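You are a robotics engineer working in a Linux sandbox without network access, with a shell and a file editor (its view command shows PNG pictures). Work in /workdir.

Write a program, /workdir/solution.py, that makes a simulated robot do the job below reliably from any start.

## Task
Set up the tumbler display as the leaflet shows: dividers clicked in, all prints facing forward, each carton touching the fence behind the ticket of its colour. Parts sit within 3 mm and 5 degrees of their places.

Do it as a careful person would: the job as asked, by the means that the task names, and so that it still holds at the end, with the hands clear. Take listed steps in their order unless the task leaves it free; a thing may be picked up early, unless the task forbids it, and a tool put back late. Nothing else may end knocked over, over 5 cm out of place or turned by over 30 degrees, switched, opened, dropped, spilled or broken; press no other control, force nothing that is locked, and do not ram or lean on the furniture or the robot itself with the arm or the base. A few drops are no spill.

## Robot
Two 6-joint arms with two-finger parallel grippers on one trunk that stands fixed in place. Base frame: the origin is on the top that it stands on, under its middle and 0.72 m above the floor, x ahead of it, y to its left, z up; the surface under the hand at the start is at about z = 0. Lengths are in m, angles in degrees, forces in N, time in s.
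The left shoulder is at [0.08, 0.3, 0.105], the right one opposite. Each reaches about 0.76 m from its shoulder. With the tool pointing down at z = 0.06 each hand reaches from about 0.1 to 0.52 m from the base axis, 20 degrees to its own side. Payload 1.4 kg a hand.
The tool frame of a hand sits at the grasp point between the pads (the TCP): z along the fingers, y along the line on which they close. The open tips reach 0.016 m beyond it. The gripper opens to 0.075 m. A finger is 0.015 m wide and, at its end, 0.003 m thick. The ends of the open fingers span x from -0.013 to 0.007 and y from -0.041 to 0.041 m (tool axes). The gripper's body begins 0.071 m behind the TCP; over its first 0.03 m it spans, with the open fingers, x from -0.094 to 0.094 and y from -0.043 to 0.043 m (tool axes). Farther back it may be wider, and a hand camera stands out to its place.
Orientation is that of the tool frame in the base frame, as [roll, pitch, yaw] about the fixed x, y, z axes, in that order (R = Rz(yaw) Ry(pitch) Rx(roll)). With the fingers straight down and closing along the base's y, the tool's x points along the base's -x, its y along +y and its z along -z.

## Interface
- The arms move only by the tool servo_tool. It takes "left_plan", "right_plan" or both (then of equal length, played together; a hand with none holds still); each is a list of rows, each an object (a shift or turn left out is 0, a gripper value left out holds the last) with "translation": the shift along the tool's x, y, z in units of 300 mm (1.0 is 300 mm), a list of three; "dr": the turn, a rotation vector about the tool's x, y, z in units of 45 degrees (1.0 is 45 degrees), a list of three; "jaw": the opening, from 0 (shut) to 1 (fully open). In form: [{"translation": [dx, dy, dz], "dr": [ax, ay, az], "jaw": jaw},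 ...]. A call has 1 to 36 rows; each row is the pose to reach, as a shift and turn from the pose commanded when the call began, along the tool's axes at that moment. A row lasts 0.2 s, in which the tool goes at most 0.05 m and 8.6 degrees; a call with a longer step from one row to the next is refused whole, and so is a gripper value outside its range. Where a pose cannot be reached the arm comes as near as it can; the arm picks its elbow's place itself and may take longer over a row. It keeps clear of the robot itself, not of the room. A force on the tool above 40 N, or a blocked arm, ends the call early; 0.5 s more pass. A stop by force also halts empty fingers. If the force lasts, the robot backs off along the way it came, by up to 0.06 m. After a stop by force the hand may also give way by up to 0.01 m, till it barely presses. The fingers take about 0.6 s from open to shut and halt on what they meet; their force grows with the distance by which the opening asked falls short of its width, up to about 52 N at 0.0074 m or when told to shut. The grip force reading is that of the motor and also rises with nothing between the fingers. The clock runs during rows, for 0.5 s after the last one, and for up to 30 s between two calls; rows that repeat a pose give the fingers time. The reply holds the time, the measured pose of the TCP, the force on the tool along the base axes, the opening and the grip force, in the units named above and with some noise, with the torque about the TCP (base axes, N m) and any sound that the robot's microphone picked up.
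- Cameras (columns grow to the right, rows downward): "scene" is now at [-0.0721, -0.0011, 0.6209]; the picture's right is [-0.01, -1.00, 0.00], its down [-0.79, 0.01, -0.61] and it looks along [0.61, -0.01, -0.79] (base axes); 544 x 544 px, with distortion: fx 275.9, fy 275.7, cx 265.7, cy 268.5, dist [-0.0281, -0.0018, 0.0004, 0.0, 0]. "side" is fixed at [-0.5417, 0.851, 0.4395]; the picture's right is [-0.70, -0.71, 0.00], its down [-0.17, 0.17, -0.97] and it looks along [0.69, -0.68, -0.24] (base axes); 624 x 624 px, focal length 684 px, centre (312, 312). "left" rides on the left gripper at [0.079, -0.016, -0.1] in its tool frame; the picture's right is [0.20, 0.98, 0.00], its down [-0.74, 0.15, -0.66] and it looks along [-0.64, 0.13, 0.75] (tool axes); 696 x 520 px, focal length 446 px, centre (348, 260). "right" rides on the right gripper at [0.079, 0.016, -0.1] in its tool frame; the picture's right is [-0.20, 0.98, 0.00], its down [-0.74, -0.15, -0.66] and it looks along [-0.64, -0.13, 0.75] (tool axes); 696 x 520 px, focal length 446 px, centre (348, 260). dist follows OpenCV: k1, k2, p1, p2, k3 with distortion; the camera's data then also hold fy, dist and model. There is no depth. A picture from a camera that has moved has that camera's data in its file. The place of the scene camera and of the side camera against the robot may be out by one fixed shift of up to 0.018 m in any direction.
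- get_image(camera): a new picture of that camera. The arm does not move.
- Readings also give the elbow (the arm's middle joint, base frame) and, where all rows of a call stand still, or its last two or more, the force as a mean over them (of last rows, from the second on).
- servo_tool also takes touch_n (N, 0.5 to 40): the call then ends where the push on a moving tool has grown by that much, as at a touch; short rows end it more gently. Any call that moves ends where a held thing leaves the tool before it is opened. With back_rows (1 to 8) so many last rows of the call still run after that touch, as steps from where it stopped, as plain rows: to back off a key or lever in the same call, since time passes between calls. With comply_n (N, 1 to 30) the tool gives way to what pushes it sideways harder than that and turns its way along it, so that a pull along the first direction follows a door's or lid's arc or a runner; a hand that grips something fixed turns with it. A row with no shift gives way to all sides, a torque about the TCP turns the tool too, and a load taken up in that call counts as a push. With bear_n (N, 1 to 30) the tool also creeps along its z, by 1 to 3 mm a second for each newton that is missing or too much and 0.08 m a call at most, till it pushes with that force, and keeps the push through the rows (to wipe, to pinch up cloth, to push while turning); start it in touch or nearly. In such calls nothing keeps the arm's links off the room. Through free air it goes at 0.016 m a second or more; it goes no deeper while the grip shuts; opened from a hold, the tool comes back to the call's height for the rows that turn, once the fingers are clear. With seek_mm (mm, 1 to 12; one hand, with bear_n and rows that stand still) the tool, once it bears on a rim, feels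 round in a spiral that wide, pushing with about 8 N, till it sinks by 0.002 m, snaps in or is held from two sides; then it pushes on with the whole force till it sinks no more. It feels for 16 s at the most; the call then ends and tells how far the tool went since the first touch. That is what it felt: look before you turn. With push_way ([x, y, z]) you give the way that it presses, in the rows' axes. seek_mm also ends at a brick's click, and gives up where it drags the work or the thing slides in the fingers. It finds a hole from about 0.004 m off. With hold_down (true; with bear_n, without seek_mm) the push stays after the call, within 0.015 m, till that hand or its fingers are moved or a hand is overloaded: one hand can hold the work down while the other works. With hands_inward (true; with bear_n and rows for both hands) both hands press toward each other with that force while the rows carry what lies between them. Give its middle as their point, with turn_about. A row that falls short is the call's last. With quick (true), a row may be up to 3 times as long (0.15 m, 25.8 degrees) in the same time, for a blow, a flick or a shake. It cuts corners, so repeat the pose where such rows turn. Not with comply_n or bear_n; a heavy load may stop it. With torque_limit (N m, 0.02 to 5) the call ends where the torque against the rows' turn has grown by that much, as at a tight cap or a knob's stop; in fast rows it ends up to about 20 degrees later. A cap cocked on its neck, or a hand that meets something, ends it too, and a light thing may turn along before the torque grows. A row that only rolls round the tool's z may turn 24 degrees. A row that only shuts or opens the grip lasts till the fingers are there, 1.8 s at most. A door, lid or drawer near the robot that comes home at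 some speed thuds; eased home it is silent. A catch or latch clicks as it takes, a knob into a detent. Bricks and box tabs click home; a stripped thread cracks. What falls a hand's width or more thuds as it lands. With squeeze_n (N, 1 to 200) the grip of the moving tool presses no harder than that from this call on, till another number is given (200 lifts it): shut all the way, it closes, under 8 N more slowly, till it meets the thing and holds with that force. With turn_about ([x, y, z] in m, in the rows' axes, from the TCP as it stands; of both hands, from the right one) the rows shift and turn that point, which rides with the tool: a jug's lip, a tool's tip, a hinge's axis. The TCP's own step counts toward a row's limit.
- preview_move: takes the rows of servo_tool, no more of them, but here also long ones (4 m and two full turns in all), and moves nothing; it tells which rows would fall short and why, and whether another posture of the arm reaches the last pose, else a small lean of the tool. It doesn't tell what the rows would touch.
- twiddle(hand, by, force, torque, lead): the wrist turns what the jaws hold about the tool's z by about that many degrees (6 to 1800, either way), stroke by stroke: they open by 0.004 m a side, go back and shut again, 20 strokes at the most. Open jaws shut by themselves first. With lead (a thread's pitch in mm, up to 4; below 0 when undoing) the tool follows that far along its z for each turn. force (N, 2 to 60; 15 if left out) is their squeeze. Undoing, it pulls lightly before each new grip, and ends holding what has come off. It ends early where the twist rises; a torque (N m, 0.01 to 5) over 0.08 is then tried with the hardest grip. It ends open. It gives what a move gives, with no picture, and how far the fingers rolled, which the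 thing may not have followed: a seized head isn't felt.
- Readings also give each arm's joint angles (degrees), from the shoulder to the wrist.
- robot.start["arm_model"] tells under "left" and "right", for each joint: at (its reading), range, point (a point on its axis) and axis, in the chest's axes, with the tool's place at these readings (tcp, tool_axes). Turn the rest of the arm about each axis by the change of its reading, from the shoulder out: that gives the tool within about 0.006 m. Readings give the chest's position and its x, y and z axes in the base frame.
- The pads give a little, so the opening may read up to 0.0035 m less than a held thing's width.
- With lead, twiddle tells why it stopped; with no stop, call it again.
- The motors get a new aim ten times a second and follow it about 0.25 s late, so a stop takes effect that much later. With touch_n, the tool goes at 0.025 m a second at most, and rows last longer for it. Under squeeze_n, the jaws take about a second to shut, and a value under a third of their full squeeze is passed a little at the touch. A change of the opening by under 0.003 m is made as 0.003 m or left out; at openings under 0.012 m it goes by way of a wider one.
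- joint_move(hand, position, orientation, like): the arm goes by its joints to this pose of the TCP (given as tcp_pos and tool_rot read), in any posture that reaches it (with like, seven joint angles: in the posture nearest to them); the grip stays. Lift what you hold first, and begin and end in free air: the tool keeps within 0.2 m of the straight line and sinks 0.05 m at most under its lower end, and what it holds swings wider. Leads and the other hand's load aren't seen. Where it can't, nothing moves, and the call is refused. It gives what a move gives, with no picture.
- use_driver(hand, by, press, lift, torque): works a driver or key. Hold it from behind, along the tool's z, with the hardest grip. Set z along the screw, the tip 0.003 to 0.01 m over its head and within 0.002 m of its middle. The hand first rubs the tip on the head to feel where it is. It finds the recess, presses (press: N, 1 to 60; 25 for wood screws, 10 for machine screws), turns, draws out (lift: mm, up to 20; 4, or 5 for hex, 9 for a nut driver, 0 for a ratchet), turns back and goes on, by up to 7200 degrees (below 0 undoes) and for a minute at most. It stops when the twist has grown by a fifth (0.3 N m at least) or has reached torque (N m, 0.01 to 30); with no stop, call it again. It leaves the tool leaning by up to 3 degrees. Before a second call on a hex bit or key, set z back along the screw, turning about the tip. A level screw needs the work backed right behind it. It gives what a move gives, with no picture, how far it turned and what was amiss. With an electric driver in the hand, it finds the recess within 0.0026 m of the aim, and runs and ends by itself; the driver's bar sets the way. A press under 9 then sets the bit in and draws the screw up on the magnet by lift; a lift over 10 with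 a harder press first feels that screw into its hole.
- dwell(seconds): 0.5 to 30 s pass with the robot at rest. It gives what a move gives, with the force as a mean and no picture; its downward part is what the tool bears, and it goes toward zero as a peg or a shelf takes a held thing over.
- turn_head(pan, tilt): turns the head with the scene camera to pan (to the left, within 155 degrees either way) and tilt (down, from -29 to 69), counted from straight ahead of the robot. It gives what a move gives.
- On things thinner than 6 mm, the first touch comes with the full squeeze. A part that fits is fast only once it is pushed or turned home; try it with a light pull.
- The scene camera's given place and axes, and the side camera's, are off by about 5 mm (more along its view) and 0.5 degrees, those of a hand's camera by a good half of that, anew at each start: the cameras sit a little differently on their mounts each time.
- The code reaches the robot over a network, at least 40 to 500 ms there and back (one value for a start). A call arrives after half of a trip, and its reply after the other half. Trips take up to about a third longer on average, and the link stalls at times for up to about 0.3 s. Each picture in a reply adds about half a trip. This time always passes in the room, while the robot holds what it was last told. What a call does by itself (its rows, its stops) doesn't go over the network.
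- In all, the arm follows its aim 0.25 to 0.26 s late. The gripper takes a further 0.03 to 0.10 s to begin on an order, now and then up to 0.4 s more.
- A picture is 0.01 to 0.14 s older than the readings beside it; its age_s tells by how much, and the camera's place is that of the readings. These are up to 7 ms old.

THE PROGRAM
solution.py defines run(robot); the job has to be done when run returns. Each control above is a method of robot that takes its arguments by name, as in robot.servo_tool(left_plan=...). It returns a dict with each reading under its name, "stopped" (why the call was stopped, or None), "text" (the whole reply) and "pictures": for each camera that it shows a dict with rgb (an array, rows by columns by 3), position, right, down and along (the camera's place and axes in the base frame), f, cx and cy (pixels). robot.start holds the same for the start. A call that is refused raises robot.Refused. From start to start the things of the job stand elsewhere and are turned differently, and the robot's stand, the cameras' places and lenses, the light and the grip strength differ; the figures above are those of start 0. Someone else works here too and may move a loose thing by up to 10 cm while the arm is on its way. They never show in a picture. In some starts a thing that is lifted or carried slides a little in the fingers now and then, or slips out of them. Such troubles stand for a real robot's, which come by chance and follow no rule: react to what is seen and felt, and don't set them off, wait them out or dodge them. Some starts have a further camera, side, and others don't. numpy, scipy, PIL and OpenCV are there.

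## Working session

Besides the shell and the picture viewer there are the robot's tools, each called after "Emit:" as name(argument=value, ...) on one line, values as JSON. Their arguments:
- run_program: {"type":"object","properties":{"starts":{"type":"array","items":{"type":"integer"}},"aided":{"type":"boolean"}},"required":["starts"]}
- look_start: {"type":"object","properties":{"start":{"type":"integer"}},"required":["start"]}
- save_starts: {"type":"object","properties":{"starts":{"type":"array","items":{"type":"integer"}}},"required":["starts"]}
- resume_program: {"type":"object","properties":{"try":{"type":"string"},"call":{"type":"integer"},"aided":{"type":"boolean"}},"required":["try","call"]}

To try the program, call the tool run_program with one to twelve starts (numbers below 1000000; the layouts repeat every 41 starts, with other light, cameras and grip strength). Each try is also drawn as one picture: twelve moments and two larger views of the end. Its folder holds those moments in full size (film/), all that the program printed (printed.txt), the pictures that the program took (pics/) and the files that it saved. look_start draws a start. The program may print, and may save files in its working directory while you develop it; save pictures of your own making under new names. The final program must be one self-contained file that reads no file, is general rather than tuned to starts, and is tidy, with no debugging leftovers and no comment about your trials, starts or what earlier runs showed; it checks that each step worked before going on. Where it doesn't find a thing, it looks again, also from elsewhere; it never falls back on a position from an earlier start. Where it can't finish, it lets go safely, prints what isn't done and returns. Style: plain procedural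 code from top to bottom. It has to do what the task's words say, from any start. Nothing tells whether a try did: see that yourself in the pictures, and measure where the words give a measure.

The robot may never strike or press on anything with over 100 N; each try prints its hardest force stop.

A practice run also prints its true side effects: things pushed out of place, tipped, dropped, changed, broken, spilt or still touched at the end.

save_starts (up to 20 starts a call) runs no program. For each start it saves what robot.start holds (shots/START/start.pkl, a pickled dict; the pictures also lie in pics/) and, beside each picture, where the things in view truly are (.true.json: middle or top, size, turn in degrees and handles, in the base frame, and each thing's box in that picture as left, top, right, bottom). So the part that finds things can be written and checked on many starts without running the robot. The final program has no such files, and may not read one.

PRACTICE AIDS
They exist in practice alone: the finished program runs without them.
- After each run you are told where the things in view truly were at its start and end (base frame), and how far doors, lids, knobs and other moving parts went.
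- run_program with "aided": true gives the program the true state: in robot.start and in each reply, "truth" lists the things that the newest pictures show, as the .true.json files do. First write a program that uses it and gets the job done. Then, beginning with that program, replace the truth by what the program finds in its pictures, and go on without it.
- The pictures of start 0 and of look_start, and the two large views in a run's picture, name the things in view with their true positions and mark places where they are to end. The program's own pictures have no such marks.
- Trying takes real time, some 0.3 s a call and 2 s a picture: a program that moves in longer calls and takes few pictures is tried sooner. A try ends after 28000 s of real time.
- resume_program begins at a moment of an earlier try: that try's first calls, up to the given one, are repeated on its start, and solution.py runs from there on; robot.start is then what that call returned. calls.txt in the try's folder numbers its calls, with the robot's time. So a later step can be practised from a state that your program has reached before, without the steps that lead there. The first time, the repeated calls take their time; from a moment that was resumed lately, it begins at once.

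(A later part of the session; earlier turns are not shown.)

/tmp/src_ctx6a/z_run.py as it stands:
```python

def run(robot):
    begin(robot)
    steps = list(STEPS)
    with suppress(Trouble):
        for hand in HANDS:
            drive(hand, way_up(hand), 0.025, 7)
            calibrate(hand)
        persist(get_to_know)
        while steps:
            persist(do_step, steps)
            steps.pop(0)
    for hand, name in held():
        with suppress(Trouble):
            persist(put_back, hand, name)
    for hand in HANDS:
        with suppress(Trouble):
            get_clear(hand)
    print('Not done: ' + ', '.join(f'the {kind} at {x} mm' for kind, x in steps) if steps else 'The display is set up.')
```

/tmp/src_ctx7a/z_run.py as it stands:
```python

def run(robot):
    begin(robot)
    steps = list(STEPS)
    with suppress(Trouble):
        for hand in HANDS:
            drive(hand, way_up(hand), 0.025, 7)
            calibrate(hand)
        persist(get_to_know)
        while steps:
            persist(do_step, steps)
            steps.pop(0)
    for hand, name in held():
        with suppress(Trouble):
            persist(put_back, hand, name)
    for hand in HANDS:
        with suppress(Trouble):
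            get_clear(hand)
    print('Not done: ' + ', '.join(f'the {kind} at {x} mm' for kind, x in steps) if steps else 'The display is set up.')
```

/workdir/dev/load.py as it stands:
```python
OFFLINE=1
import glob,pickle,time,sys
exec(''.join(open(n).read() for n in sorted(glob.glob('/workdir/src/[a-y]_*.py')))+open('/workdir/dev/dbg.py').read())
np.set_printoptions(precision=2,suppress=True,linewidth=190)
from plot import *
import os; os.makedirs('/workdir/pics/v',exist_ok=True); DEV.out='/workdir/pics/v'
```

```bash
cd /workdir; cat src/k_fallen.py; cat src/l_survey.py
```

```text
# ---------------------------------------------------------------- plates that have fallen flat
# Such a plate is pinched by its edges and laid on a carton, so that it juts out and can be taken by its faces.

# The arm's angles with which it shows the underside of a pinched plate to the other hand.
SHOWING = {hand: np.array([25 * SIDE[hand], -15, 110, 5, -50 * SIDE[hand], 0]) * DEG for hand in HANDS}


def pinch_set(kind):
    """Poses of the tool on a lying plate's edges, the fingertips level with its back; how much each is disliked."""
    x, spin, tilt = np.reshape(np.meshgrid((-0.15, 0, 0.15), np.arange(0, 360, 90 if kind == 'ticket' else 180) * DEG,
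                                           np.arange(-30, 31, 10) * DEG), (3, -1))
    poses = turn(2, spin) @ shift(x * SIZE[kind][0] * MM, 0, 0.005 * np.abs(np.sin(tilt))) @ turn(1, np.pi + tilt)
    return inv(LYING[kind]) @ poses @ shift(z=-0.016), np.abs(x) + 2.5 * tilt ** 2


PINCHES = {kind: pinch_set(kind) for kind in TELLING}


def pinched(name):
    return name not in CARTONS and abs(THINGS[name]['at'][1, 1]) < 0.5


def ease_to_pinch(hand, name, tools):
    """How easily a hand comes down on a lying plate with the tool at each of these poses."""
    poses = np.stack([shift(z=0.003) @ tools, shift(z=0.04) @ tools])
    return ease(hand, poses, HANDLING[THINGS[name]['kind']]['wide'], obstacles(name))


def has_room(name, poses):
    """At which of these poses a plate would lie clear of all but what is under it."""
    return gap(carry(shift(z=0.02) @ poses, THINGS[name]['shape']['points'][::7]), 0, obstacles(name)) > 0.015


def upended(name):
    """A thing's pose on its base, were its top where its foot is thought to be."""
    return THINGS[name]['at'] @ shift(z=SIZE[THINGS[name]['kind']][2] * MM) @ turn(1, np.pi)


def examine(name):
    """Looks closely at how a plate lies; a slight tilt counts as none. Tells whether it is clear where its top is.
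    What turns out not to be the plate is noted as a decoy."""
    thing, kind, vote, looks = THINGS[name], THINGS[name]['kind'], 0, 0
    for hand in nearer_first(pose_of(name)[:3, 3]) * 3:
        if looks >= 2 and (abs(vote) > 0.3 or looks == 4):
            break
        park(other(hand))
        if not watch(hand, name, facing=FACE_ON):
            continue
        view = take_view(hand)
        for landmark in ('deck', *RACKS):
            locate(view, landmark)
        if not ((looks or pose_of(name)[2, 3] > 0.1) and locate(view, name)):
            vote, looks = 0, 0
            if not find(view, name, 0.5):
                continue
        vote, looks = vote + read_top(view, name), looks + 1
        DEV.say('  top', name, vote, f(pose_of(name) @ inv(LYING[kind])))  #D
        if vote < -0.15:
            set_thing(name, None, upended(name), (3, 3, 3, 3, 3, 2))
            vote = -vote
    if not looks:
        thing['decoys'] = thing.get('decoys', [])[-1:] + [box(pose_of(name), np.add(SIZE[kind], 10), (0, 0, -5))]
        lose(name)
    thing['decoys'] = []
    lying = LYING[kind] @ turn(2, np.pi * (pose_of(name)[2, 1] > 0))
    under = pose_of(name) @ inv(lying)
    level = place(*under[:2, 3], yaw_of(under), under[2, 3])
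    tilt = twist(inv(level) @ under)
    set_thing(name, None, level @ nudge(tilt * (np.abs(tilt) > 3.5 * DEG)) @ lying, (3, 3, 3, 0.5, 0.5, 1.5), seat=None)
    return vote > 0.3


def touch_down(hand, name, grasp, opening):
    """Sets the tool down at a pose on a lying plate, till the fingertips bear lightly. Gives that pose (base frame)."""
    park(other(hand))
    approach(hand, shift(z=0.04) @ pose_of(name) @ grasp, name, opening)
    ARMS[hand]['away'] = inv(pose_of(hand)) @ shift(z=0.04) @ pose_of(hand)
    for z in (0.02, 0.006):
        if not look([hand], name):
            lose(name)
        goal = pose_of(name) @ grasp
        settle(hand, shift(z=z) @ goal, goal[:3, 3] + (0, 0, z))
    glide(hand, [shift(z=0.006) @ goal, goal], 0.003, [np.zeros(6), push((0, 0, -2), shift(*goal[:3, 3]))])
    return goal


def drag_plate(name):
    """Drags a lying plate under the shut fingers to where it can be pinched. Tells whether a hand can do that."""
    here, kind, boxes = pose_of(name), THINGS[name]['kind'], obstacles(name)
    moves = RANDOM.normal(size=(5000, 2)) * RANDOM.uniform(0.03, 0.12, (5000, 1))
    moves = moves[norm(moves, axis=1) > 0.02]
    ways = shift(*(np.linspace(0, 1, 12)[:, None, None] * moves).T, 0.004) @ here
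    gaps = gap(carry(ways, THINGS[name]['shape']['points'][::5]), 0, boxes[1:])
    moves = shift(*moves[(gaps > np.minimum(gaps[:, :1] - 0.001, 0.004)).all(1)][:250].T)
    pinches = turn(2, np.pi * (here[2, 1] > 0)) @ PINCHES[kind][0]
    later = np.max([ease_to_pinch(hand, name, moves[:, None] @ here @ pinches).max(1) for hand in HANDS], 0)
    some = np.argsort(norm(moves[:, :2, 3], axis=1) - 0.2 * later)[:60]
    x, spin, tilt = np.reshape(np.meshgrid((-0.42, -0.2, 0, 0.2, 0.42), np.arange(0, 360, 45) * DEG,
                                           (-0.3, 0.2, 0.6, 0.9)), (3, -1))
    tips = shift(x * SIZE[kind][0] * MM, 0, 0.003 + 0.005 * np.abs(tilt)) @ turn(2, spin) @ turn(1, np.pi + tilt)
    touches = turn(2, np.pi * (here[2, 1] > 0)) @ inv(LYING[kind]) @ tips @ shift(z=-0.016)
    ends = 0 * moves[some, None] + np.eye(4), moves[some, None]
    tools = [shift(z=z) @ move @ here @ touches for move in ends for z in (0.004, 0.04)]
    eases = np.minimum([ease(hand, np.stack(tools), 0, boxes) for hand in HANDS], later[some, None])
    far = norm(moves[some, :2, 3], axis=1)[:, None]
    liking = np.where(eases > 0, np.minimum(eases, 0.6) - 2 * far - np.abs(x), -np.inf)
    DEV.say('DRAG', name, len(moves), (later > 0).sum(), (eases > 0).sum(), liking.max())  #D
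    if eases.max() <= 0:
        return False
    k, move, touch = np.unravel_index(liking.argmax(), liking.shape)
    hand, move = HANDS[k], moves[some[move]]
    DEV.say('  drag', hand, f(move), f(here @ touches[touch]))  #D
    start = touch_down(hand, name, touches[touch], 0)
    tools, pull = [start, start, move @ start, move @ start], move[:3, 3] / norm(move[:3, 3]) - (0, 0, 3)
    glide(hand, tools, 0.005, [push(share * pull, shift(*T[:3, 3])) for share, T in zip((0.6, 1, 1, 0), tools)])
    set_thing(name, None, shift(*(pose_of(hand) - start)[:2, 3]) @ pose_of(name), (12, 12, 2, 1, 1, 15))
    let_go(hand, 0.02)
    if not look([hand, 'scene'], name):
        lose(name)
    return True


def pinch(hand, name, grasp):
    """Pinches a lying plate by its edges, with the fingertips on what it lies on, and lifts it."""
    kind = THINGS[name]['kind']
    goal = touch_down(hand, name, grasp, HANDLING[kind]['wide'])
    grip(hand, 0, GENTLE if kind == 'ticket' else 2 * GENTLE)
    DEV.say('  pinched', ARMS[hand]['width'], f(inv(goal) @ pose_of(hand)), ARMS[hand]['force'])  #D
    if abs(ARMS[hand]['width'] + 0.001 - np.abs(grasp[:3, 1]) @ SIZE[kind] * MM) > 0.003:
        grip(hand, HANDLING[kind]['wide'])
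        lose(name)
    set_thing(name, hand, inv(grasp), [0] * 6, retries=0)
    glide(hand, [shift(z=0.04) @ goal])
    look_at_held(hand, name)


def show(hand, name):
    """Holds up a ticket that lay on its face, so that the other hand sees which way round its price is.
    Tells whether it did."""
    travel(hand, SHOWING[hand])
    vote = 0
    for _ in range(4):
        if inspect(name, [other(hand)], FACE_ON):
            view = take_view(other(hand))
            vote += read_top({**view, 'free': view['bare']}, name)
            DEV.say('  top', name, vote)  #D
            if abs(vote) > 0.2:
                at = upended(name) if vote < 0 else THINGS[name]['at']
                set_thing(name, hand, at @ turn(2, np.pi * (at[2, 1] > 0)), [0] * 6)
                break
    park(other(hand))
    return abs(vote) > 0.2


def onward_scores(name, poses, goals):
    """For each hand, each of these poses of a plate and each grasp: how well it brings the plate to one of the goals
    (base frame), or else back to its rack."""
    slots = [pose_of(rack) @ slots[name] @ turn(2, [0, np.pi]) for rack, slots in RACKS.items() if name in slots][0]
    scores = [grasp_scores(name, poses, place[None]) for place in (*goals, *slots)]
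    return np.maximum(np.max(scores[:-2], 0), np.max(scores[-2:], 0) - 0.2)


def best_perch(hand, name, goals, pinches, liking):
    """How well a hand can lay a plate on a carton so that it can be taken on to one of the goals (base frame).
    Also gives which of the pinches does that, the carton, and the plate's pose on it."""
    kind, count = THINGS[name]['kind'], 1000 + 4000 // len(pinches)
    cartons = RANDOM.choice([carton for carton in CARTONS if not lies(carton)], count)
    x, y = np.clip(RANDOM.uniform(-0.04, 0.04, (2, count)), -0.021, 0.021) * (0.6 if kind == 'fence' else 1)
    lying = LYING[kind] @ turn(2, np.pi * (pinches[0, 1, 2] < 0))
    ats = place(x, y, RANDOM.uniform(-np.pi, np.pi, count), 0.125) @ lying
    poses = np.array([pose_of(carton) for carton in cartons]) @ ats
    eases = np.array([ease_to_pinch(hand, name, poses @ grasp) for grasp in pinches]) * has_room(name, poses)
    scores = np.where(eases > 0, np.sqrt(np.abs(eases)) + np.c_[liking], -np.inf)
    some = np.flatnonzero(scores.max(0) > -1)[:25000 // len(GRASPS[kind][0])]
    if not len(some):
        return -np.inf, 0, None, None
    onward = onward_scores(name, poses[some], goals).max((0, 2))
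    scores = np.minimum(scores[:, some], onward) + 0.3 * onward
    chosen, k = np.unravel_index(scores.argmax(), scores.shape)
    DEV.say('  perch', hand, len(some), (onward > -1).sum(), g([scores.max(), onward[k]], 2), cartons[some[k]], f(ats[some[k]] @ inv(LYING[kind])))  #D
    return scores.max(), chosen, str(cartons[some[k]]), ats[some[k]]


def choose_pinch(name, goals):
    """The hand and the pinch for a lying plate, at best one that brings it to a perch. None, if it is boxed in."""
    pinches, dislike = PINCHES[THINGS[name]['kind']]
    pinches, plans = turn(2, np.pi * (pose_of(name)[2, 1] > 0)) @ pinches, []
    for hand in HANDS:
        eases = ease_to_pinch(hand, name, pose_of(name) @ pinches)
        liking = np.sqrt(np.clip(eases, 0, 0.6)) - 0.8 - dislike
        some = [k for k in np.argsort(-liking) if eases[k] > 0][:16]
        if some:
            score, chosen, _, _ = best_perch(hand, name, goals, pinches[some], liking[some])
            plans.append((score, liking[some[0]] + RANDOM.uniform(0, 0.3), hand, pinches[some[chosen]]))
    return max(plans, key=lambda plan: plan[:2], default=[None] * 4)[2:]


def pass_on(hand, name):
    """Lays a pinched plate on the table or the dividers' rack; if it can be, where the other hand can pinch it."""
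    x, y, yaw = RANDOM.uniform(-1, 1, (3, 1500))
    places = np.concatenate([place(0.27 + 0.19 * x, 0.3 * y, np.pi * yaw),
                             pose_of('divider rack') @ place(0.03 * x, 0.055 * y, np.pi * yaw, 0.0155)[:300]])
    poses = on_a_side(name, places)
    eases = ease_of_held(hand, name, poses)
    if eases.max() <= 0:
        raise Trouble(f'there is no room to lay the {name} down')
    some, kind = np.flatnonzero(eases > 0), THINGS[name]['kind']
    theirs = ease_to_pinch(other(hand), name, places[some, None] @ LYING[kind] @ PINCHES[kind][0]).max(1)
    DEV.say('  pass on', len(some), (theirs > 0).sum())  #D
    set_down(hand, name, poses[some[(np.minimum(eases[some], theirs) + 0.2 * eases[some]).argmax()]])


def perch(hand, name, goals):
    """Lays a pinched plate on a carton, or else passes it on."""
    plans = [best_perch(hand, name, goals, inv(THINGS[name]['at'])[None], [0]) for _ in range(2)]
    score, _, carton, at = max(plans, key=lambda plan: plan[0])
    if score < -1:
        return pass_on(hand, name)
    set_thing('place', carton, at, [0] * 6)
    approach(hand, shift(z=0.04) @ tool_for(name, np.eye(4)), 'place')
    look_at_held(hand, name)
    eyes = observe(hand, name)
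    for z in (0.012, 0.0015):
        measure(eyes, name)
        settle(hand, shift(z=z) @ tool_for(name, np.eye(4)), pose_of('place')[:3, 3] + (0, 0, z))
    set_thing(name, None, pose_of('place'), (2, 2, 1.5, 0.7, 0.7, 2))
    ARMS[hand]['away'] = inv(pose_of(hand)) @ shift(z=0.04) @ pose_of(hand)
    let_go(hand, HANDLING[THINGS[name]['kind']]['wide'])
    if not look(eyes, name):
        lose(name)


def pick_up(name, goals):
    """Gets a plate that lies flat into a hand that can bring it to one of the goals (base frame), or to its rack."""
    known, aside = examine(name), []
    for _ in range(8):
        scores = onward_scores(name, pose_of(name)[None], goals)[:, 0]
        if known and scores.max() > -1:
            k, chosen = np.unravel_index(scores.argmax(), scores.shape)
            DEV.say('PLAN', name, 'perched', scores.max(), HANDS[k], f(GRASPS[THINGS[name]['kind']][0][chosen]))  #D
            park(other(HANDS[k]))
            return take(HANDS[k], name, chosen)
        hand, grasp = choose_pinch(name, goals)
        if hand is None:
            if not drag_plate(name) and not make_room(name, 0.2, aside):
                raise Trouble(f'no hand can pinch the {name}')
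            known = examine(name)
            continue
        DEV.say('PINCH', name, hand, f(pose_of(name) @ grasp))  #D
        pinch(hand, name, grasp)
        if not known and THINGS[name]['kind'] == 'ticket':
            known = show(hand, name)
        perch(hand, name, goals)
        known = known or examine(name)
    raise Trouble(f'no hand can take the {name} by its faces')

# ---------------------------------------------------------------- looking round

CARTONS = [colour + ' carton' for colour in LANES]
# What stands on the table, with its height.
STANDING = {'header rack': 0.2, 'leaflet stand': 0.27, 'deck': 0.04, 'divider rack': 0.07,
            **dict.fromkeys(CARTONS, 0.13), 'ticket rack': 0.05}


def begin(robot):
    """Sets up what is known of the robot itself."""
    WORLD['robot'] = robot
    for hand in HANDS:
        ARMS[hand] = dict(bias=np.zeros(6), slot=new_slot(), lead=np.zeros(6), trim=np.zeros(6), heard='', away=None,
                          K=make_view(robot.start['pictures'][hand])['K'])
        WORLD['errors'][ARMS[hand]['slot'], ARMS[hand]['slot']] = np.diag(JOINT_ERRORS ** 2)
        set_thing(hand + ' base', None, shift(*MOUNT[hand]), [0] * 6)
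        set_thing(hand + ' camera', hand, camera_mount(hand), (3, 3, 3, 0.3, 0.3, 0.3))
        set_thing(hand + ' fingers', hand, np.eye(4), [0] * 6, shape=finger_shape(hand, OPENING))
    set_thing('mast', None, np.eye(4), (9, 9, 9, 0, 0, 0))
    set_thing('head', 'mast', make_view(robot.start['pictures']['scene'])['T'], [0] * 6)
    set_thing('scene camera', 'head', np.eye(4), (3, 3, 5, 0.5, 0.5, 0.5))
    read(robot.start)
    for arm in ARMS.values():
        arm['aim'] = arm['seen'] = arm['q']


def way_up(hand):
    """A way to the parking place that needs no knowledge of the room: the fingertips rise straight up first."""
    start = pose_of(hand)
    heights, tilts = np.meshgrid(np.linspace(0, 0.24 - start[2, 3], 30), np.arange(60) * DEG, indexing='ij')
    q = ik(hand, shift(z=heights) @ start @ turn(1, -tilts))
    way = q[np.arange(30), (np.minimum(slack(q), 3) - tilts).argmax(1)]
    way = np.vstack([true_angles(hand), way[slack(way) > 0]])
    return np.vstack([way, np.linspace(way[-1], PARKED[hand], 60)[1:]])


def calibrate(hand):
    """Finds where a hand's camera sits from how it sees the fingers."""
    view = take_view(hand)
    locate({**view, 'free': view['bare']}, hand + ' fingers')


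def missing():
    names = [*STANDING, *(name for name, thing in THINGS.items() if thing['kind'] in TELLING)]
    return [name for name in names if name not in THINGS or THINGS[name].get('lost') and THINGS[name]['on'] is None]


def find(view, name, least=0.35):
    """Looks for a thing anywhere on the table, or round where it was; a rack comes with its parts.
    A carton that was lost may have fallen over; a plate lies on the table, on a rack or where it was laid.
    Tells whether it was found with at least this rating. A weaker fit is kept as a hint where to look, and will do
    once a hand's camera bears it out."""
    known, kind = name in THINGS, kind_of(name)
    area = (pose_of(name)[:2, 3], 0.25 + 0.2 * len(THINGS[name].get('decoys', []))) if known else ((0.3, 0), 0.75)
    rests, sizes = [np.eye(4)] + [LYING['carton']] * (known and name in CARTONS), (50, 50, 0.1, 0.02, 0.02, 10)
    if kind in TELLING:
        rests = shift(z=[0, 0.021] + [pose_of(name)[2, 3]] * int(pose_of(name)[2, 3] > 0.1)) @ LYING[kind]
        rests = [*rests, *rests @ turn(2, np.pi)] if kind == 'ticket' else rests
        sizes = (50, 50, 10, 7, 7, 10)
    rating, T = max((search(view, name, rest, *area) for rest in rests), key=lambda pair: pair[0])
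    if rating < (least if known else 0.2):
        return False
    borne_out = any(hinted == name and norm(at - T[:3, 3]) < 0.012 for hinted, at in WORLD['hints'])
    if rating < least and (view['camera'] == 'scene camera' or not borne_out):
        WORLD['hints'].append((name, T[:3, 3]))
        return False
    set_thing(name, None, T, sizes, kind=kind, shape=SHAPES[kind])
    if name in CARTONS:
        THINGS[name].update(colour=name.split()[0], votes=np.zeros(4))
    for part, at in {} if known else RACKS.get(name, {}).items():
        set_thing(part, name, at, IN_SLOT, kind=part.split()[0], shape=SHAPES[part.split()[0]])
        if 'ticket' in part:
            THINGS[part].update(votes=np.zeros(4), paints=np.zeros(3))
    THINGS[name]['lost'] = not locate(view, name, False)
    for part in [name] + riders_of(name):
        if 'votes' in THINGS[part]:
            read_print(view, part)
    return not THINGS[name]['lost']


def nearer_first(point):
    return sorted(HANDS, key=lambda hand: norm(point[:2] - BASE[hand][:2]))


def survey():
    """Finds what is missing: with the head, which turns if need be, and where that can't see, with a free hand."""
    robot, (pan, tilt) = WORLD['robot'], WORLD['robot'].start['head pan, tilt']
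    WORLD['hints'] = []
    for swing in (0, 30, -30):
        if missing():
            if swing:
                robot.turn_head(pan=pan + swing, tilt=tilt)
            view = take_view('scene')
            for name in missing():
                find(view, name)
            if swing:
                robot.turn_head(pan=pan, tilt=tilt)
    table, view = spots(range(75, 600, 25), range(-650, 651, 25), [20]), None
    table = table[np.min([norm(table - BASE[hand], axis=1) for hand in HANDS], 0) < 0.55]
    table = table[gap(table[:, None], 0, obstacles(*missing())[1:]) > 0]
    need = np.where(gap(table[:, None], 0, boxes_of(set(missing()) & set(THINGS))) < 0.1, 8.0, 1.0)
    for _ in range(12):
        if set(missing()) <= {'leaflet stand'}:
            break
        need[visible(view or take_view('scene'), table)] *= 0.25
        around = norm(table[:, None] - table, axis=2) < 0.08
        hints = sum(norm(table - at, axis=1) < 0.08 for name, at in WORLD['hints'] if name in missing())
        k = (around @ (need * (1 + 20 * hints))).argmax()
        need[around[k]] *= 0.4
        set_thing('spot', None, shift(*table[k, :2]), [0] * 6, shape=SHAPES['spot'])
        WORLD['unknown'] = [box(shift(0.65), (1000, 2000, max(STANDING.get(name, 0.04) for name in missing()) / MM))]
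        for hand in nearer_first(table[k]):
            if not riders_of(hand) and watch(hand, 'spot'):
                view = take_view(hand)
                for name in sorted(set(STANDING) & set(THINGS), key=lambda name: name in missing()):
                    if THINGS[name]['on'] is None and locate(view, name):
                        THINGS[name]['lost'] = False
                for name in missing():
                    find(view, name)
                park(hand)
                break
        WORLD['unknown'] = []
    if 'leaflet stand' in THINGS:
        THINGS['leaflet stand']['lost'] = False
    for name in set(missing()) - {'leaflet stand'}:
        raise Trouble(f'the {name} is nowhere to be seen')


def full_row(name):
    """Tells whether this is a rack with a row of like parts that are all still there."""
    return len(riders_of(name)) == len(RACKS.get(name, ())) > 2


def count_slots(view, rack):
    """A row of like parts looks much the same one slot further along. Puts their rack where it fits a view best."""
    here, parts, (first, second, *_) = pose_of(rack), [rack] + riders_of(rack), RACKS[rack].values()
    model = joined([(THINGS[part]['shape'], inv(here) @ pose_of(part)) for part in parts])
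    own = [(to_box @ here, half) for to_box, half in boxes_of(parts)]
    places, scores = [here, here @ second @ inv(first), here @ first @ inv(second)], []
    for T in places:
        others = [(to_box @ T, half) for to_box, half in boxes_of(set(THINGS) - set(parts))]
        z, _, share, seen = fit(view, model, inv(pose_of(view['camera'])) @ T, ROUGHLY, own + others)
        scores.append(share * seen / (seen + 30) - 0.008 * z @ z + 0.03 * (T is here))
    DEV.say('  slots', rack, g(scores, 2))  #D
    THINGS[rack]['at'] = places[np.argmax(scores)]


def inspect(name, hands, facing=ANYHOW):
    """Takes a close look at a thing with the first of these hands that can. Tells whether it was seen."""
    for hand in hands:
        if not riders_of(hand):
            base = THINGS[name]['on']
            if base in HANDS:
                base = None
            else:
                park(other(hand))
            if watch(hand, name, *[base] * bool(base), facing=facing):
                if full_row(base or name):
                    count_slots(take_view(hand), base or name)
                parts = [part for part in riders_of(base or name) if 'votes' in THINGS[part] and part != name]
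                return name in look([hand], *[base] * bool(base), name, *parts)
    return False


def inspect_rack(name):
    hands = nearer_first(pose_of(name)[:3, 3])
    if not inspect(name, hands, FACE_ON if name == 'ticket rack' else ANYHOW):
        inspect(name, hands[::-1])


def read_tickets():
    """Looks at the tickets in their rack for their colours and their fronts. Tells whether the colours are clear."""
    tickets = list(RACKS['ticket rack'])
    for name in riders_of('ticket rack') * 2:
        if THINGS[name]['votes'].max() < 0.25 or THINGS[name]['paints'].max() < 0.5:
            inspect(name, nearer_first(pose_of(name)[:3, 3]), FACE_ON)
    usual = np.sign(sum(THINGS[name]['votes'] for name in tickets))
    paints = np.array([THINGS[name]['paints'] for name in tickets])
    colours = linear_sum_assignment(-paints)[1]
    for name, colour in zip(tickets, colours):
        THINGS[name].update(colour=list(LANES)[colour], votes=THINGS[name]['votes'] + 0.2 * usual)
        face_front(name)
        DEV.say('  ticket', name, THINGS[name]['colour'], g(THINGS[name]['paints']), g(THINGS[name]['votes'], 2))  #D
    return np.median(paints[range(3), colours]) > 0.4


def get_to_know():
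    """Looks closely at all things of the job, for their exact places, their colours and their fronts."""
    survey()
    for hand in HANDS:
        inspect('deck', [hand])
    for name in ('divider rack', 'header rack', 'ticket rack'):
        inspect_rack(name)
    read_tickets()
```

```bash
cd /workdir; cat src/m_steps.py src/z_run.py; cat runs/072_start3032/printed.txt | tail -20; sed -n 398,425p runs/072_start3032/calls.txt | cut -c1-220
```

```text
# ---------------------------------------------------------------- the steps


def held():
    """The hands that hold a part, each with that part."""
    return [(hand, name) for hand in HANDS for name in riders_of(hand)]


def ease_of_held(hand, name, places):
    """How easily a held part gets to each of these places with the grip that the hand has on it."""
    kind, grasp = THINGS[name]['kind'], (inv(THINGS[name]['at'])[None], 0, ARMS[hand]['away'][None])
    if pinched(name):
        return ease_to_pinch(hand, name, places @ grasp[0]) * has_room(name, places)
    tools = setting(kind, places[:, None], grasp)
    return ease(hand, tools, HANDLING[kind]['loose'], obstacles(), PRESS.get(kind))[:, 0]


def set_in(hand, name, base, goal, depth):
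    set_thing('place', base, goal, [0] * 6, depth=depth)
    THINGS[name].update(home=goal, nudges=0)
    park(other(hand))
    {'carton': shelve, 'ticket': insert_ticket}.get(THINGS[name]['kind'], insert)(hand, name)


def in_rack(hand, name):
    """The rack of a held plate, its place there and the depth of that slot; None if the hand can't bring it there."""
    for rack in [rack for rack, slots in RACKS.items() if name in slots]:
        places = RACKS[rack][name] @ turn(2, [0, np.pi])
        eases = ease_of_held(hand, name, pose_of(rack) @ places)
        if eases.max() > 0:
            return rack, places[eases.argmax()], SHAPES[rack]['blocks'][0][0][2] * MM - places[0, 2, 3]
    return None


def lay_down(hand, name):
    """Puts a held part on a free spot of the table; on its side, if it can't be stood there."""
    look_at_held(hand, name)
    places = free_places(name)
    if ease_of_held(hand, name, places).max() <= 0:
        places = np.concatenate([places, on_a_side(name, places)])
    set_down(hand, name, places[ease_of_held(hand, name, places).argmax()])


def put_back(hand, name):
    """Puts a held part back: a plate in its rack if the hand gets there, else on the table."""
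    DEV.say('PUT BACK', name)  #D
    if in_rack(hand, name):
        set_in(hand, name, *in_rack(hand, name))
    else:
        lay_down(hand, name)


def fetch(kind, x):
    """Takes a part for a step. A carton that no grasp brings straight to its place is turned on the table first."""
    goals, aside = homes(kind, x), []
    for turns in range(6):
        for name in parts_for(kind, x) * 3 * (kind == 'carton'):
            if not face_front(name):
                inspect(name, nearer_first(pose_of(name)[:3, 3]), FACE_ON)
                face_front(name)
        plans = {name: best_grasp(name, pose_of('deck') @ goals) for name in parts_for(kind, x)}
        name = max(plans, key=lambda name: plans[name][0] + 9 * (THINGS[name]['on'] == 'deck'))
        score, hand, chosen, _ = plans[name]
        if kind != 'carton' or in_lane(name) or score > 0.5 or turns == 5:
            break
        spot, better = free_spot(name, pose_of('deck') @ goals[0])
        if better > score + 0.2:
            move_carton(name, spot)
        elif score > -1 or not make_room(name, 0.16, aside):
            break
    DEV.say('PLAN', name, x, score, hand, f(GRASPS[kind][0][chosen]))  #D
    if score < -1:
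        raise Trouble(f'no hand can bring the {name} to its place')
    park(other(hand))
    take(hand, name, chosen)


def check_table():
    """Looks whether the loose things still stand where they were, and finds them again if they don't."""
    view = take_view('scene')
    for name in ['deck', 'leaflet stand'] + CARTONS:
        if name in THINGS and THINGS[name]['on'] is None and not locate(view, name):
            THINGS[name]['lost'] |= visible(view, carry(pose_of(name), marks_of(name, np.eye(4))[0][1])).mean() > 0.5
    survey()


def do_step(steps):
    """Does the first of these steps of the leaflet."""
    kind, x = steps[0]
    goals = homes(kind, x)
    check_table()
    for hand, name in held():
        if pinched(name):
            pass_on(hand, name)
    for name in filter(lies, parts_for(kind, x)):
        if kind in PINCHES and not held():
            pick_up(name, pose_of('deck') @ goals)
    for hand, name in held():
        if kind == 'carton':
            face_front(name)
        THINGS[name]['retries'] += 1
        awkward = THINGS[name]['retries'] > 2 or ease_of_held(hand, name, pose_of('deck') @ goals).max() <= 0
        if name not in parts_for(kind, x) or awkward and (name in CARTONS or in_rack(hand, name)):
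            put_back(hand, name)
    for name in parts_for(kind, x):
        if kind == 'ticket' and THINGS[name]['on'] == 'deck':
            straighten(name)
            return THINGS[name].update(done=steps[0])
    if not held():
        for name in filter(lies, CARTONS):
            stand_up(name)
        if kind == 'ticket' and len(riders_of('ticket rack')) == 3 and not read_tickets():
            for name in riders_of('ticket rack') + ['ticket rack']:
                del THINGS[name]
            raise Trouble('the tickets are not where they seemed to be')
        arrange(steps)
        if full_row(kind + ' rack'):
            inspect_rack(kind + ' rack')
        fetch(kind, x)
    hand, name = held()[0]
    goal = goals[ease_of_held(hand, name, pose_of('deck') @ goals).argmax()]
    set_in(hand, name, 'deck', goal, HANDLING[kind]['depth'])
    THINGS[name].update(done=steps[0], home=goals[0])
    DEV.say('DONE', name, f(offset(name)))  #D


def review(*kinds):
    """Looks over the parts of these kinds, and stands upright what leans. Gives the steps to be done again."""
    check_table()
    for kind in kinds:
        names = [name for name, thing in THINGS.items() if thing['kind'] == kind and thing.get('done')]
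        for name in names if kind in NUDGES else ():
            straighten(name)
        wrong = [name for name in names if kind not in NUDGES and not check_seat(name)]
        DEV.say('REVIEW', kind, wrong)  #D
        if wrong:
            return [THINGS[name].pop('done') for name in wrong]
    return []


def get_clear(hand):
    """Takes a hand away from its work and parks it. It keeps what it holds, but for a carton in its lane."""
    arm = ARMS[hand]
    with suppress(*troubles()):
        for name in riders_of(hand):
            rise = 0.018 - pose_of(name)[2, 3] if in_lane(name) else max(0.005, 0.06 - pose_of(name)[2, 3])
            glide(hand, [shift(z=rise) @ pose_of(hand)])
            if in_lane(name):
                set_thing(name, 'deck', inv(pose_of('deck')) @ pose_of(name), (3, 5, 3, 3, 3, 3))
        if not riders_of(hand) and arm['away'] is not None:
            let_go(hand, min(OPENING, arm['width'] + 0.015))
    with suppress(*troubles()):
        park(hand)


def back_in_seat(name):
    """Looks whether a lost plate is in the slot where it last was. An empty slot has its edges, but not its paint."""
    (base, seat), fell, looks = THINGS[name]['seat'], THINGS[name]['at'], []
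    for hand in nearer_first(pose_of(base)[:3, 3]) * 3:
        if not riders_of(hand) and looks.count(False) < 2:
            park(other(hand))
            set_thing(name, base, seat, IN_SLOT)
            watching = watch(hand, name, base, facing=FACE_ON)
            set_thing(name, None, pose_of(name), ON_TABLE)
            if watching and look([hand], base):
                set_thing(name, base, seat, IN_SLOT)
                looks.append(shows_face(take_view(hand), name) and name in look([hand], name))
                DEV.say('  in seat', name, hand, looks)  #D
                if sum(looks) == 2:
                    return THINGS[name].update(lost=False)
    set_thing(name, None, fell, ON_TABLE)
    for hand in HANDS:
        park(hand)


def recover():
    """Gets the hands clear after something went wrong, and finds again what is lost."""
    WORLD['unknown'] = []
    for hand in sorted(HANDS, key=lambda hand: ARMS[hand]['away'] is not None):
        get_clear(hand)
    for _, name in held():
        THINGS[name]['lost'] = False
        slid(name, SLID)
    for name, thing in list(THINGS.items()):
        if thing.get('lost') and thing['on'] is None and thing.get('seat'):
            back_in_seat(name)
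    check_table()
    for name in [name for name, thing in THINGS.items() if thing.get('lost') and name not in missing()]:
        thing, hands = THINGS[name], nearer_first(pose_of(name)[:3, 3])
        doubt(name, (3, 1, 5, 5, 3, 1))
        thing['lost'] = not (inspect(name, hands) or inspect(name, hands[::-1]))
        if thing['lost'] and thing['on'] and thing['kind'] in TELLING and not thing.get('done'):
            set_thing(name, None, pose_of(name), ON_TABLE, seat=(thing['on'], thing['at']))
        if thing['lost'] and thing['on'] is None:
            lose(name)


def persist(action, *arguments):
    """Does something, and after trouble tries it again."""
    for attempt in range(8):
        try:
            if attempt:
                recover()
            return action(*arguments)
        except troubles() as trouble:
            print('Trouble:', trouble)
            last = trouble
    raise Trouble(last)

def set_up(steps):
    """Works off the steps. The display is looked over once the cartons are in, and again at the end."""
    for hand in HANDS:
        drive(hand, way_up(hand), 0.025, 7)
        calibrate(hand)
    persist(get_to_know)
    for _ in range(2 * len(STEPS)):
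        persist(do_step, steps)
        if steps.pop(0)[0] == 'carton' and steps == STEPS[-3:]:
            steps[:0] = persist(review, 'fence', 'carton')
        if not steps:
            steps[:0] = persist(review, 'carton', 'header', 'fence', 'ticket', 'carton')
        if not steps:
            return
    raise Trouble('parts keep coming out of place')


def run(robot):
    begin(robot)
    steps = list(STEPS)
    try:
        set_up(steps)
        print('The display is set up.')
    except troubles() as trouble:
        left = ', '.join(f'the {kind} at {x} mm' for kind, x in steps)
        print(f'Not done: {left or "the last check"} ({trouble}).')
    for hand, _ in held():
        get_clear(hand)
    for action in (put_back, lay_down):
        with suppress(Trouble):
            persist(lambda: [action(hand, name) for hand, name in held()])
    for hand in HANDS:
        get_clear(hand)
Trouble: the divider 4 slipped out of the fingers
Trouble: the divider 4 is not where it was
Trouble: the divider 4 is not where it was
Trouble: the divider 4 is not where it was
Trouble: no hand can pinch the divider 4
Trouble: the divider 4 is not where it was
Trouble: the divider 4 is not where it was
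Trouble: the divider 4 is not where it was
Not done: the divider at 99 mm, the fence at 0 mm, the carton at -66 mm, the carton at 0 mm, the carton at 66 mm, the ticket at -66 mm, the ticket at 0 mm, the ticket at 66 mm (the divider 4 is not where it was).
398 624.4 s servo_tool
399 624.5 s get_image
400 632.1 s servo_tool
401 636.8 s servo_tool
402 637.0 s get_image
403 643.3 s servo_tool
404 647.9 s servo_tool
405 648.0 s get_image
406 654.3 s servo_tool
407 659.3 s servo_tool
408 659.5 s get_image
409 665.9 s servo_tool
410 670.4 s servo_tool
411 670.6 s get_image
412 671.0 s get_image
413 675.2 s servo_tool
414 680.7 s servo_tool
415 680.8 s get_image
416 681.2 s get_image
417 686.3 s servo_tool
418 686.4 s get_image
419 686.8 s get_image
420 688.4 s get_image
421 692.7 s servo_tool
422 692.8 s get_image
423 698.6 s servo_tool
424 703.4 s servo_tool
425 703.5 s get_image
```

```bash
cd /workdir; nproc; cat dev/rk.py | head -60; cat dev/dbg.py | head -120; ls runs/072_start3032/pics | awk -F_ '$1>=380' | grep png | tr '\n' ' '
```

```text
2
exec(open('/workdir/dev/load.py').read())
import json
DEV.located=lambda *a:None
def pic(fn):
    j=json.load(open(fn[:-4]+'.json')); j['rgb']=cv2.imread(fn)[...,::-1]; return j
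def first_look(run,seed=0):
    global RANDOM
    RANDOM=np.random.default_rng(seed)
    fs=sorted(glob.glob(f'/workdir/runs/{run}/pics/*.png'),key=lambda n:int(os.path.basename(n).split('_')[0]))
    st=pickle.load(open('/workdir/shots/3022/start.pkl','rb')); st['pictures']={c:pic(f'/workdir/runs/{run}/pics/000_{c}.png') for c in ('left','right','scene')}
    class R:
        start=st; Refused=KeyError; left=[n for n in fs if '/000_' not in n]
        def get_image(s,camera):
            fn=s.left.pop(0); assert fn.endswith(camera+'.png'),(fn,camera); p=pic(fn)
            if camera in HANDS: ARMS[camera]['q']=ik(camera,pose(np.c_[p['right'],p['down'],p['along']],p['position'])@inv(camera_mount(camera)))
            return {'pictures':{camera:p}}
    THINGS.clear(); ARMS.clear(); WORLD['errors']=np.zeros((0,0)); WORLD['hints']=[]
    for h in HANDS: BASE[h]=np.array(MOUNT[h],float)
    begin(R())
    for h in HANDS: ARMS[h]['q']=ARMS[h]['seen']=PARKED[h].copy()
    for h in HANDS: calibrate(h)
    return take_view('scene')
if __name__=='__main__':
    for run in sys.argv[2:]:
      for seed in range(int(sys.argv[1])):
        DEV.say=lambda *a:print(run,seed,*a,flush=True) if 'divider rack' in a or 'ticket rack' in a else 0
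        view=first_look(run,seed)
        for name in missing():
            if name not in CARTONS: find(view,name)
        H=pose_of('header rack')
        print('   ',*[f(inv(H)@pose_of(n)) for n in ('divider rack','ticket rack') if n in THINGS])
import os,pickle,time
class DEV:
    n=0; last=None; im=None; log=[]; out='.'; quiet=False; truth=None
    def draw(im,view,model,T,boxes,col,scale=1):
        k,uv,n=in_sight(view,model,T,boxes)
        for u in uv: cv2.circle(im,tuple((((u+.5)*scale-.5)*16).astype(int)),12,col,-1,cv2.LINE_AA,4)
    def image(view,scale=1):
        im=np.clip(view['rgb'][...,::-1],0,255).astype('u1').copy()
        return cv2.resize(im,None,fx=scale,fy=scale,interpolation=cv2.INTER_CUBIC)
    def located(view,name,m,T0,T1,boxes,share,seen,z,found):
        if view['rgb'] is not DEV.last: DEV.last=view['rgb']; DEV.n+=1; DEV.im=DEV.image(view); DEV.row=0
        if not found: DEV.draw(DEV.im,view,m,T0,boxes,(255,0,255))
        DEV.draw(DEV.im,view,m,T1,boxes,(0,255,0) if found else (0,0,255)); DEV.row+=1
        cv2.putText(DEV.im,f'{DEV.n} {name} {share:.2f} {seen} z{norm(z):.1f}',(4,len(DEV.im)-16*DEV.row+10),0,.5,(0,255,255),1,cv2.LINE_AA)
        cv2.imwrite(f'{DEV.out}/v{DEV.n:03d}.jpg',DEV.im)
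        v=twist(inv(T0)@T1)
        if not DEV.quiet: print(f'    v{DEV.n} {view["camera"][:5]} {name} {"ok" if found else "MISS"} {share:.2f}/{seen} z={norm(z):.1f}',f(v))
def f(v):
    v=np.asarray(v)
    if v.shape==(4,4): v=twist(v)
    return '['+' '.join('%.1f'%x for x in v[:3]/MM)+(' | '+' '.join('%.1f'%x for x in v[3:]/DEG) if len(v)>3 else '')+']'
def g(v,k=1): return '['+' '.join('%.*f'%(k,x) for x in np.ravel(v))+']'
def _sent(hand,part,opening,options,reply):
    DEV.log.append(('move',hand,np.vstack([ARMS[hand]['aim'],part]),ARMS[hand]['q'],opening,options,{k:v for k,v in reply.items() if k!='truth'}))
    if reply.get('truth'): DEV.truth=reply['truth']
DEV.sent=_sent
DEV.say=lambda *a:print(*a,flush=True)
def _true(x):
    return place(*x['centre'][:2],x['yaw']*DEG+(np.pi/2 if 'divider' in x['name'] else 0),x['centre'][2])
def _check(name):
    tr=WORLD['robot'].truth if hasattr(WORLD['robot'],'truth') else None
    if not tr: return
    D=[x for x in tr if 'deck' in x['name']]; k=THINGS[name]['kind']; c=pose_of(name)@shift(z=SIZE[k][2]/2e3)
    X=[x for x in tr if k in x['name']]
    if not D or not X: return
    x=min(X,key=lambda x:norm(x['centre']-c[:3,3])); D=place(*D[0]['centre'][:2],D[0]['yaw']*DEG)
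    print('  TRUE',name,'in deck',f((inv(D)@_true(x))[:3,3]),'believed',f((inv(pose_of('deck'))@c)[:3,3]),'tilt',x['tilt'],'yaw',round(np.degrees(yaw_of(inv(D)@_true(x)))),x['foot_top_z'])
DEV.check=_check
def _end():
    tr=WORLD['robot'].get_image(camera='scene').get('truth') or []
    D=[place(*x['centre'][:2],x['yaw']*DEG) for x in tr if 'deck' in x['name']]
    for x in tr if D else []: print('END',x['name'],f((inv(D[0])@_true(x))[:3,3]),'tilt',x['tilt'],'yaw',round(np.degrees(yaw_of(inv(D[0])@_true(x)))))
DEV.end=_end
DEV.trail=[]; DEV.placed={}
def _felt(way,start,held):
    k=int(np.abs(way).argmax()); t=np.array(DEV.trail); DEV.trail=[]
    print('  feel',g(way,0),'from',f(start),'to',f(t[-1,:3]*MM),'held' if held else 'free',len(t))
    print('    trail',' '.join('%.1f%s/%.1f'%(r[k],'' if k==2 else ',%.1f'%r[2],r[3]) for r in t))
DEV.felt=_felt
def _moved(tr):
    D=[place(*x['centre'][:2],x['yaw']*DEG) for x in tr if 'deck' in x['name']]
    for x in tr if D else []:
        p=(inv(D[0])@_true(x))[:3,3]/MM; z=[v for k,v in (('carton',81),('ticket',26),('fence',25),('divider',36)) if k in x['name']]
        if z and abs(p[0])<110 and abs(p[1])<86 and abs(p[2]-z[0])<2:
            key=(x['name'],round(p[0]/33)); v=np.r_[p[:2],x['tilt']]; old=DEV.placed.get(key)
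            if old is None or (np.abs(v-old)>(2.4,2.2,2.5)).any():
                if old is not None: print('  MOVED',key,g(old),'->',g(v),'v',DEV.n)
                DEV.placed[key]=v
class Spy:
    def __init__(s,r): s.r=r; s.truth=r.start.get('truth'); s.start=r.start; s.Refused=r.Refused
    def __getattr__(s,k):
        def call(**kw):
            r=getattr(s.r,k)(**kw)
            DEV.pics+=k=='get_image'
            if k=='get_image' and r.get('truth'): s.truth=r['truth']; _moved(s.truth)
            return r
        return call
def setup_truth(robot):
    begin(robot if isinstance(robot,Spy) else Spy(robot))
    add_truth(robot.start['truth'])
def add_truth(tr):
    O={}
    for x in tr: O.setdefault(x['name'],[]).append(place(*x['centre'][:2],x['yaw']*DEG))
    def add(n,k,on,T,s):
        if n not in THINGS: set_thing(n,on,T,s,kind=k,shape=SHAPES[k])
    F=(4,4,.1,.02,.02,1)
    if 'display deck' in O: add('deck','deck',None,O['display deck'][0],F)
    if 'header board' in O:
        H=O['header board'][0]; add('header rack','header rack',None,H,F); add('header','header','header rack',shift(z=.005),IN_SLOT); add('fence','fence','header rack',shift(0,-.046,.005),IN_SLOT)
        add('divider rack','divider rack',None,H@place(.03,-.174,np.pi/2),F)
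        for i in range(4): add(f'divider {i+1}','divider','divider rack',shift(0,.04*i-.06,.006),IN_SLOT)
        add('ticket rack','ticket rack',None,H@shift(.58,-.214),F)
        for c,x in (('blue',-.062),('yellow',0),('pink',.062)): add(f'ticket {round(x/.062)+2}','ticket','ticket rack',shift(x,0,.005),IN_SLOT); THINGS[f'ticket {round(x/.062)+2}']['colour']=c
    for i,T in enumerate(O.get('little tumbler carton',[])): add(list(LANES)[i]+' carton','carton',None,T,F); THINGS[list(LANES)[i]+' carton'].update(colour=list(LANES)[i],votes=np.array([1.,0,0,0]))
    if 'leaflet' in O and 'leaflet' not in THINGS: set_thing('leaflet',None,O['leaflet'][0]@shift(0,-.094)@LEAFLET_LEAN,(4,4,4,1,1,1),kind='leaflet',shape=SHAPES['leaflet'])
def run(robot):
    import traceback,sys
    old=sys.stdout; sys.stdout=open('out.txt','w',buffering=1)
    try: run2(Spy(robot)); DEV.end()
    except Exception: traceback.print_exc(file=sys.stdout); print('CRASH'); old.write(traceback.format_exc()[-200:])
    finally: pickle.dump(DEV.log,open('log.pkl','wb')); sys.stdout=old
DEV.pics=0; DEV.ring=[]; DEV.troubles=0
def snapshot():
    import copy
    return copy.deepcopy(({n:{k:v for k,v in t.items() if k!='shape'} for n,t in THINGS.items()},{h:dict(a,heard='') for h,a in ARMS.items()},WORLD['errors'],DEV.pics,DEV.n))
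def restore(s):
    import copy
    T,A,WORLD['errors'],DEV.pics,DEV.n=copy.deepcopy(s); THINGS.clear(); THINGS.update(T); ARMS.update(A)
    for h in HANDS:
        if h+' base' not in THINGS: set_thing(h+' base',None,shift(*MOUNT[h]),[0]*6)
        BASE[h]=pose_of(h+' base')[:3,3]
    for n,t in THINGS.items(): t['shape']=SHAPES.get(t['kind'] or n) if 'fingers' not in n else finger_shape(n.split()[0],.075)
_take_view=take_view
def take_view(eye):
    DEV.ring=DEV.ring[-11:]+[(eye,snapshot())]
    return _take_view(eye)
def _trouble(self,*a):
    Exception.__init__(self,*a)
    if 'OFFLINE' in globals(): return
    import traceback
    DEV.troubles+=1; print('RAISE',DEV.troubles,*a,'@',' '.join(x.name for x in traceback.extract_stack()[-7:-1]),'call',len(DEV.log)+DEV.pics)
    if DEV.troubles<12: pickle.dump(DEV.ring+[('now',snapshot())],open(f'trouble{DEV.troubles}.pkl','wb'))
Trouble.__init__=_trouble

def doubt_between(name, on, T):
    A = outward(inv(T)) @ (errors_of(name) - errors_of(on))
    return A @ WORLD['errors'] @ A.T
394_right.png 395_scene.png 398_right.png 400_right.png 404_right.png 406_right.png 413_left.png 414_left.png 418_right.png 419_right.png 421_scene.png 422_scene.png 423_scene.png 425_right.png 428_left.png 431_right.png 435_left.png 438_right.png 441_left.png 445_left.png 446_left.png 449_right.png 450_right.png 452_scene.png 453_scene.png 454_scene.png 456_right.png 459_left.png 462_right.png 466_left.png 469_right.png 472_left.png 475_left.png 476_left.png 480_right.png 481_right.png 483_scene.png 484_scene.png 485_scene.png 487_right.png 490_left.png 493_right.png 496_left.png 500_right.png 503_left.png 506_left.png 507_left.png 510_right.png 511_right.png 513_scene.png 514_scene.png 515_scene.png 517_right.png 520_left.png 523_right.png 526_left.png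 529_right.png 533_left.png 535_scene.png 536_scene.png 538_right.png 541_left.png 544_right.png 547_left.png 550_right.png 554_left.png 556_scene.png 557_scene.png 558_scene.png 560_right.png 563_left.png 566_right.png 569_left.png 572_right.png 576_left.png 578_scene.png 579_scene.png 580_scene.png 582_right.png 585_left.png 588_right.png 591_left.png 594_right.png 598_left.png 
```

```bash
cd /workdir; cat dev/pv.py; sed -n 372,398p runs/072_start3032/calls.txt | tr '\n' ';'; python3 dev/pv.py 072_start3032 3 421 456 466
```

```text
import sys,cv2,numpy as np,glob
# usage: pv.py RUN cols n[:x0,y0,x1,y1] ...  (pictures of an unaided run)
R,c=sys.argv[1],int(sys.argv[2]); ims=[]
for a in sys.argv[3:]:
    p=a.split(':'); n=glob.glob(f'/workdir/runs/{R}/pics/{int(p[0]):03d}_*.png')[0]; i=cv2.imread(n)
    if len(p)>1: x0,y0,x1,y1=map(int,p[1].split(',')); i=i[y0:y1,x0:x1]
    s=min(520/i.shape[0],696/i.shape[1]); i=cv2.resize(i,None,fx=s,fy=s,interpolation=cv2.INTER_CUBIC)
    o=np.zeros((520,696,3),'u1'); o[:i.shape[0],:i.shape[1]]=i[:520,:696]
    cv2.putText(o,n.split('/')[-1][:-4],(5,510),0,1.2,(0,255,255),2); ims.append(o)
while len(ims)%c: ims.append(ims[0]*0)
im=np.vstack([np.hstack(ims[i:i+c]) for i in range(0,len(ims),c)])
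if im.shape[1]>1600: im=cv2.resize(im,None,fx=1600/im.shape[1],fy=1600/im.shape[1],interpolation=cv2.INTER_AREA)
cv2.imwrite('/workdir/pics/a.png',im)
372 556.8 s servo_tool;373 556.9 s get_image;374 563.0 s servo_tool;375 563.1 s get_image;376 564.9 s servo_tool;377 566.3 s servo_tool;378 568.4 s servo_tool;379 572.5 s servo_tool;380 576.5 s servo_tool;381 576.7 s get_image;382 577.1 s get_image;383 580.7 s servo_tool;384 586.4 s servo_tool;385 588.1 s servo_tool;386 588.2 s get_image;387 588.6 s get_image;388 593.5 s servo_tool;389 593.7 s get_image;390 594.1 s get_image;391 595.5 s get_image;392 600.0 s servo_tool;393 600.1 s get_image;394 605.8 s servo_tool;395 611.0 s servo_tool;396 611.2 s get_image;397 617.8 s servo_tool;398 624.4 s servo_tool;
```

```bash
cd /workdir; ls runs/072_start3032/pics | awk -F_ '$1>=340 && $1<400' | grep png | tr '\n' ' '; sed -n 340,372p runs/072_start3032/calls.txt | tr '\n' ';'; grep -n "def resumed" -A25 dev/*.py | head -50; python3 dev/pv.py 072_start3032 3 406 413 418 421 456 466
```

```text
341_right.png 343_right.png 345_right.png 349_right.png 351_right.png 355_left.png 356_right.png 358_left.png 359_right.png 394_right.png 395_scene.png 398_right.png 340 499.6 s servo_tool;341 501.3 s servo_tool;342 502.5 s servo_tool;343 503.6 s servo_tool;344 504.5 s servo_tool;345 505.5 s servo_tool;346 507.2 s servo_tool;347 508.6 s servo_tool;348 509.7 s servo_tool;349 510.6 s servo_tool;350 511.6 s servo_tool;351 512.5 s servo_tool;352 513.6 s servo_tool;353 515.2 s servo_tool;354 519.7 s servo_tool;355 523.0 s servo_tool;356 525.0 s servo_tool;357 528.1 s servo_tool;358 529.5 s servo_tool;359 531.4 s servo_tool;360 535.8 s servo_tool;361 540.7 s servo_tool;362 542.4 s servo_tool;363 542.5 s get_image;364 543.0 s get_image;365 545.1 s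 servo_tool;366 549.9 s servo_tool;367 550.0 s get_image;368 551.6 s servo_tool;369 551.8 s get_image;370 553.5 s servo_tool;371 554.9 s servo_tool;372 556.8 s servo_tool;dev/res.py:2:def resumed(robot, run, k, which=-1):
dev/res.py-3-    """dev: take up the belief of an earlier try at a trouble"""
dev/res.py-4-    start=robot.start
dev/res.py-5-    robot.start=pickle.load(open(f'/workdir/shots/{int(run.split("start")[1])%41}/start.pkl','rb'))
dev/res.py-6-    begin(robot)
dev/res.py-7-    restore(pickle.load(open(f'/workdir/runs/{run}/trouble{k}.pkl','rb'))[which][1]); DEV.n=DEV.pics=0
dev/res.py-8-    for t in THINGS.values(): t.pop('tried',None)
dev/res.py-9-    done=[t['done'] for t in THINGS.values() if t.get('done')]
dev/res.py-10-    return [s for s in STEPS if s not in done]
```

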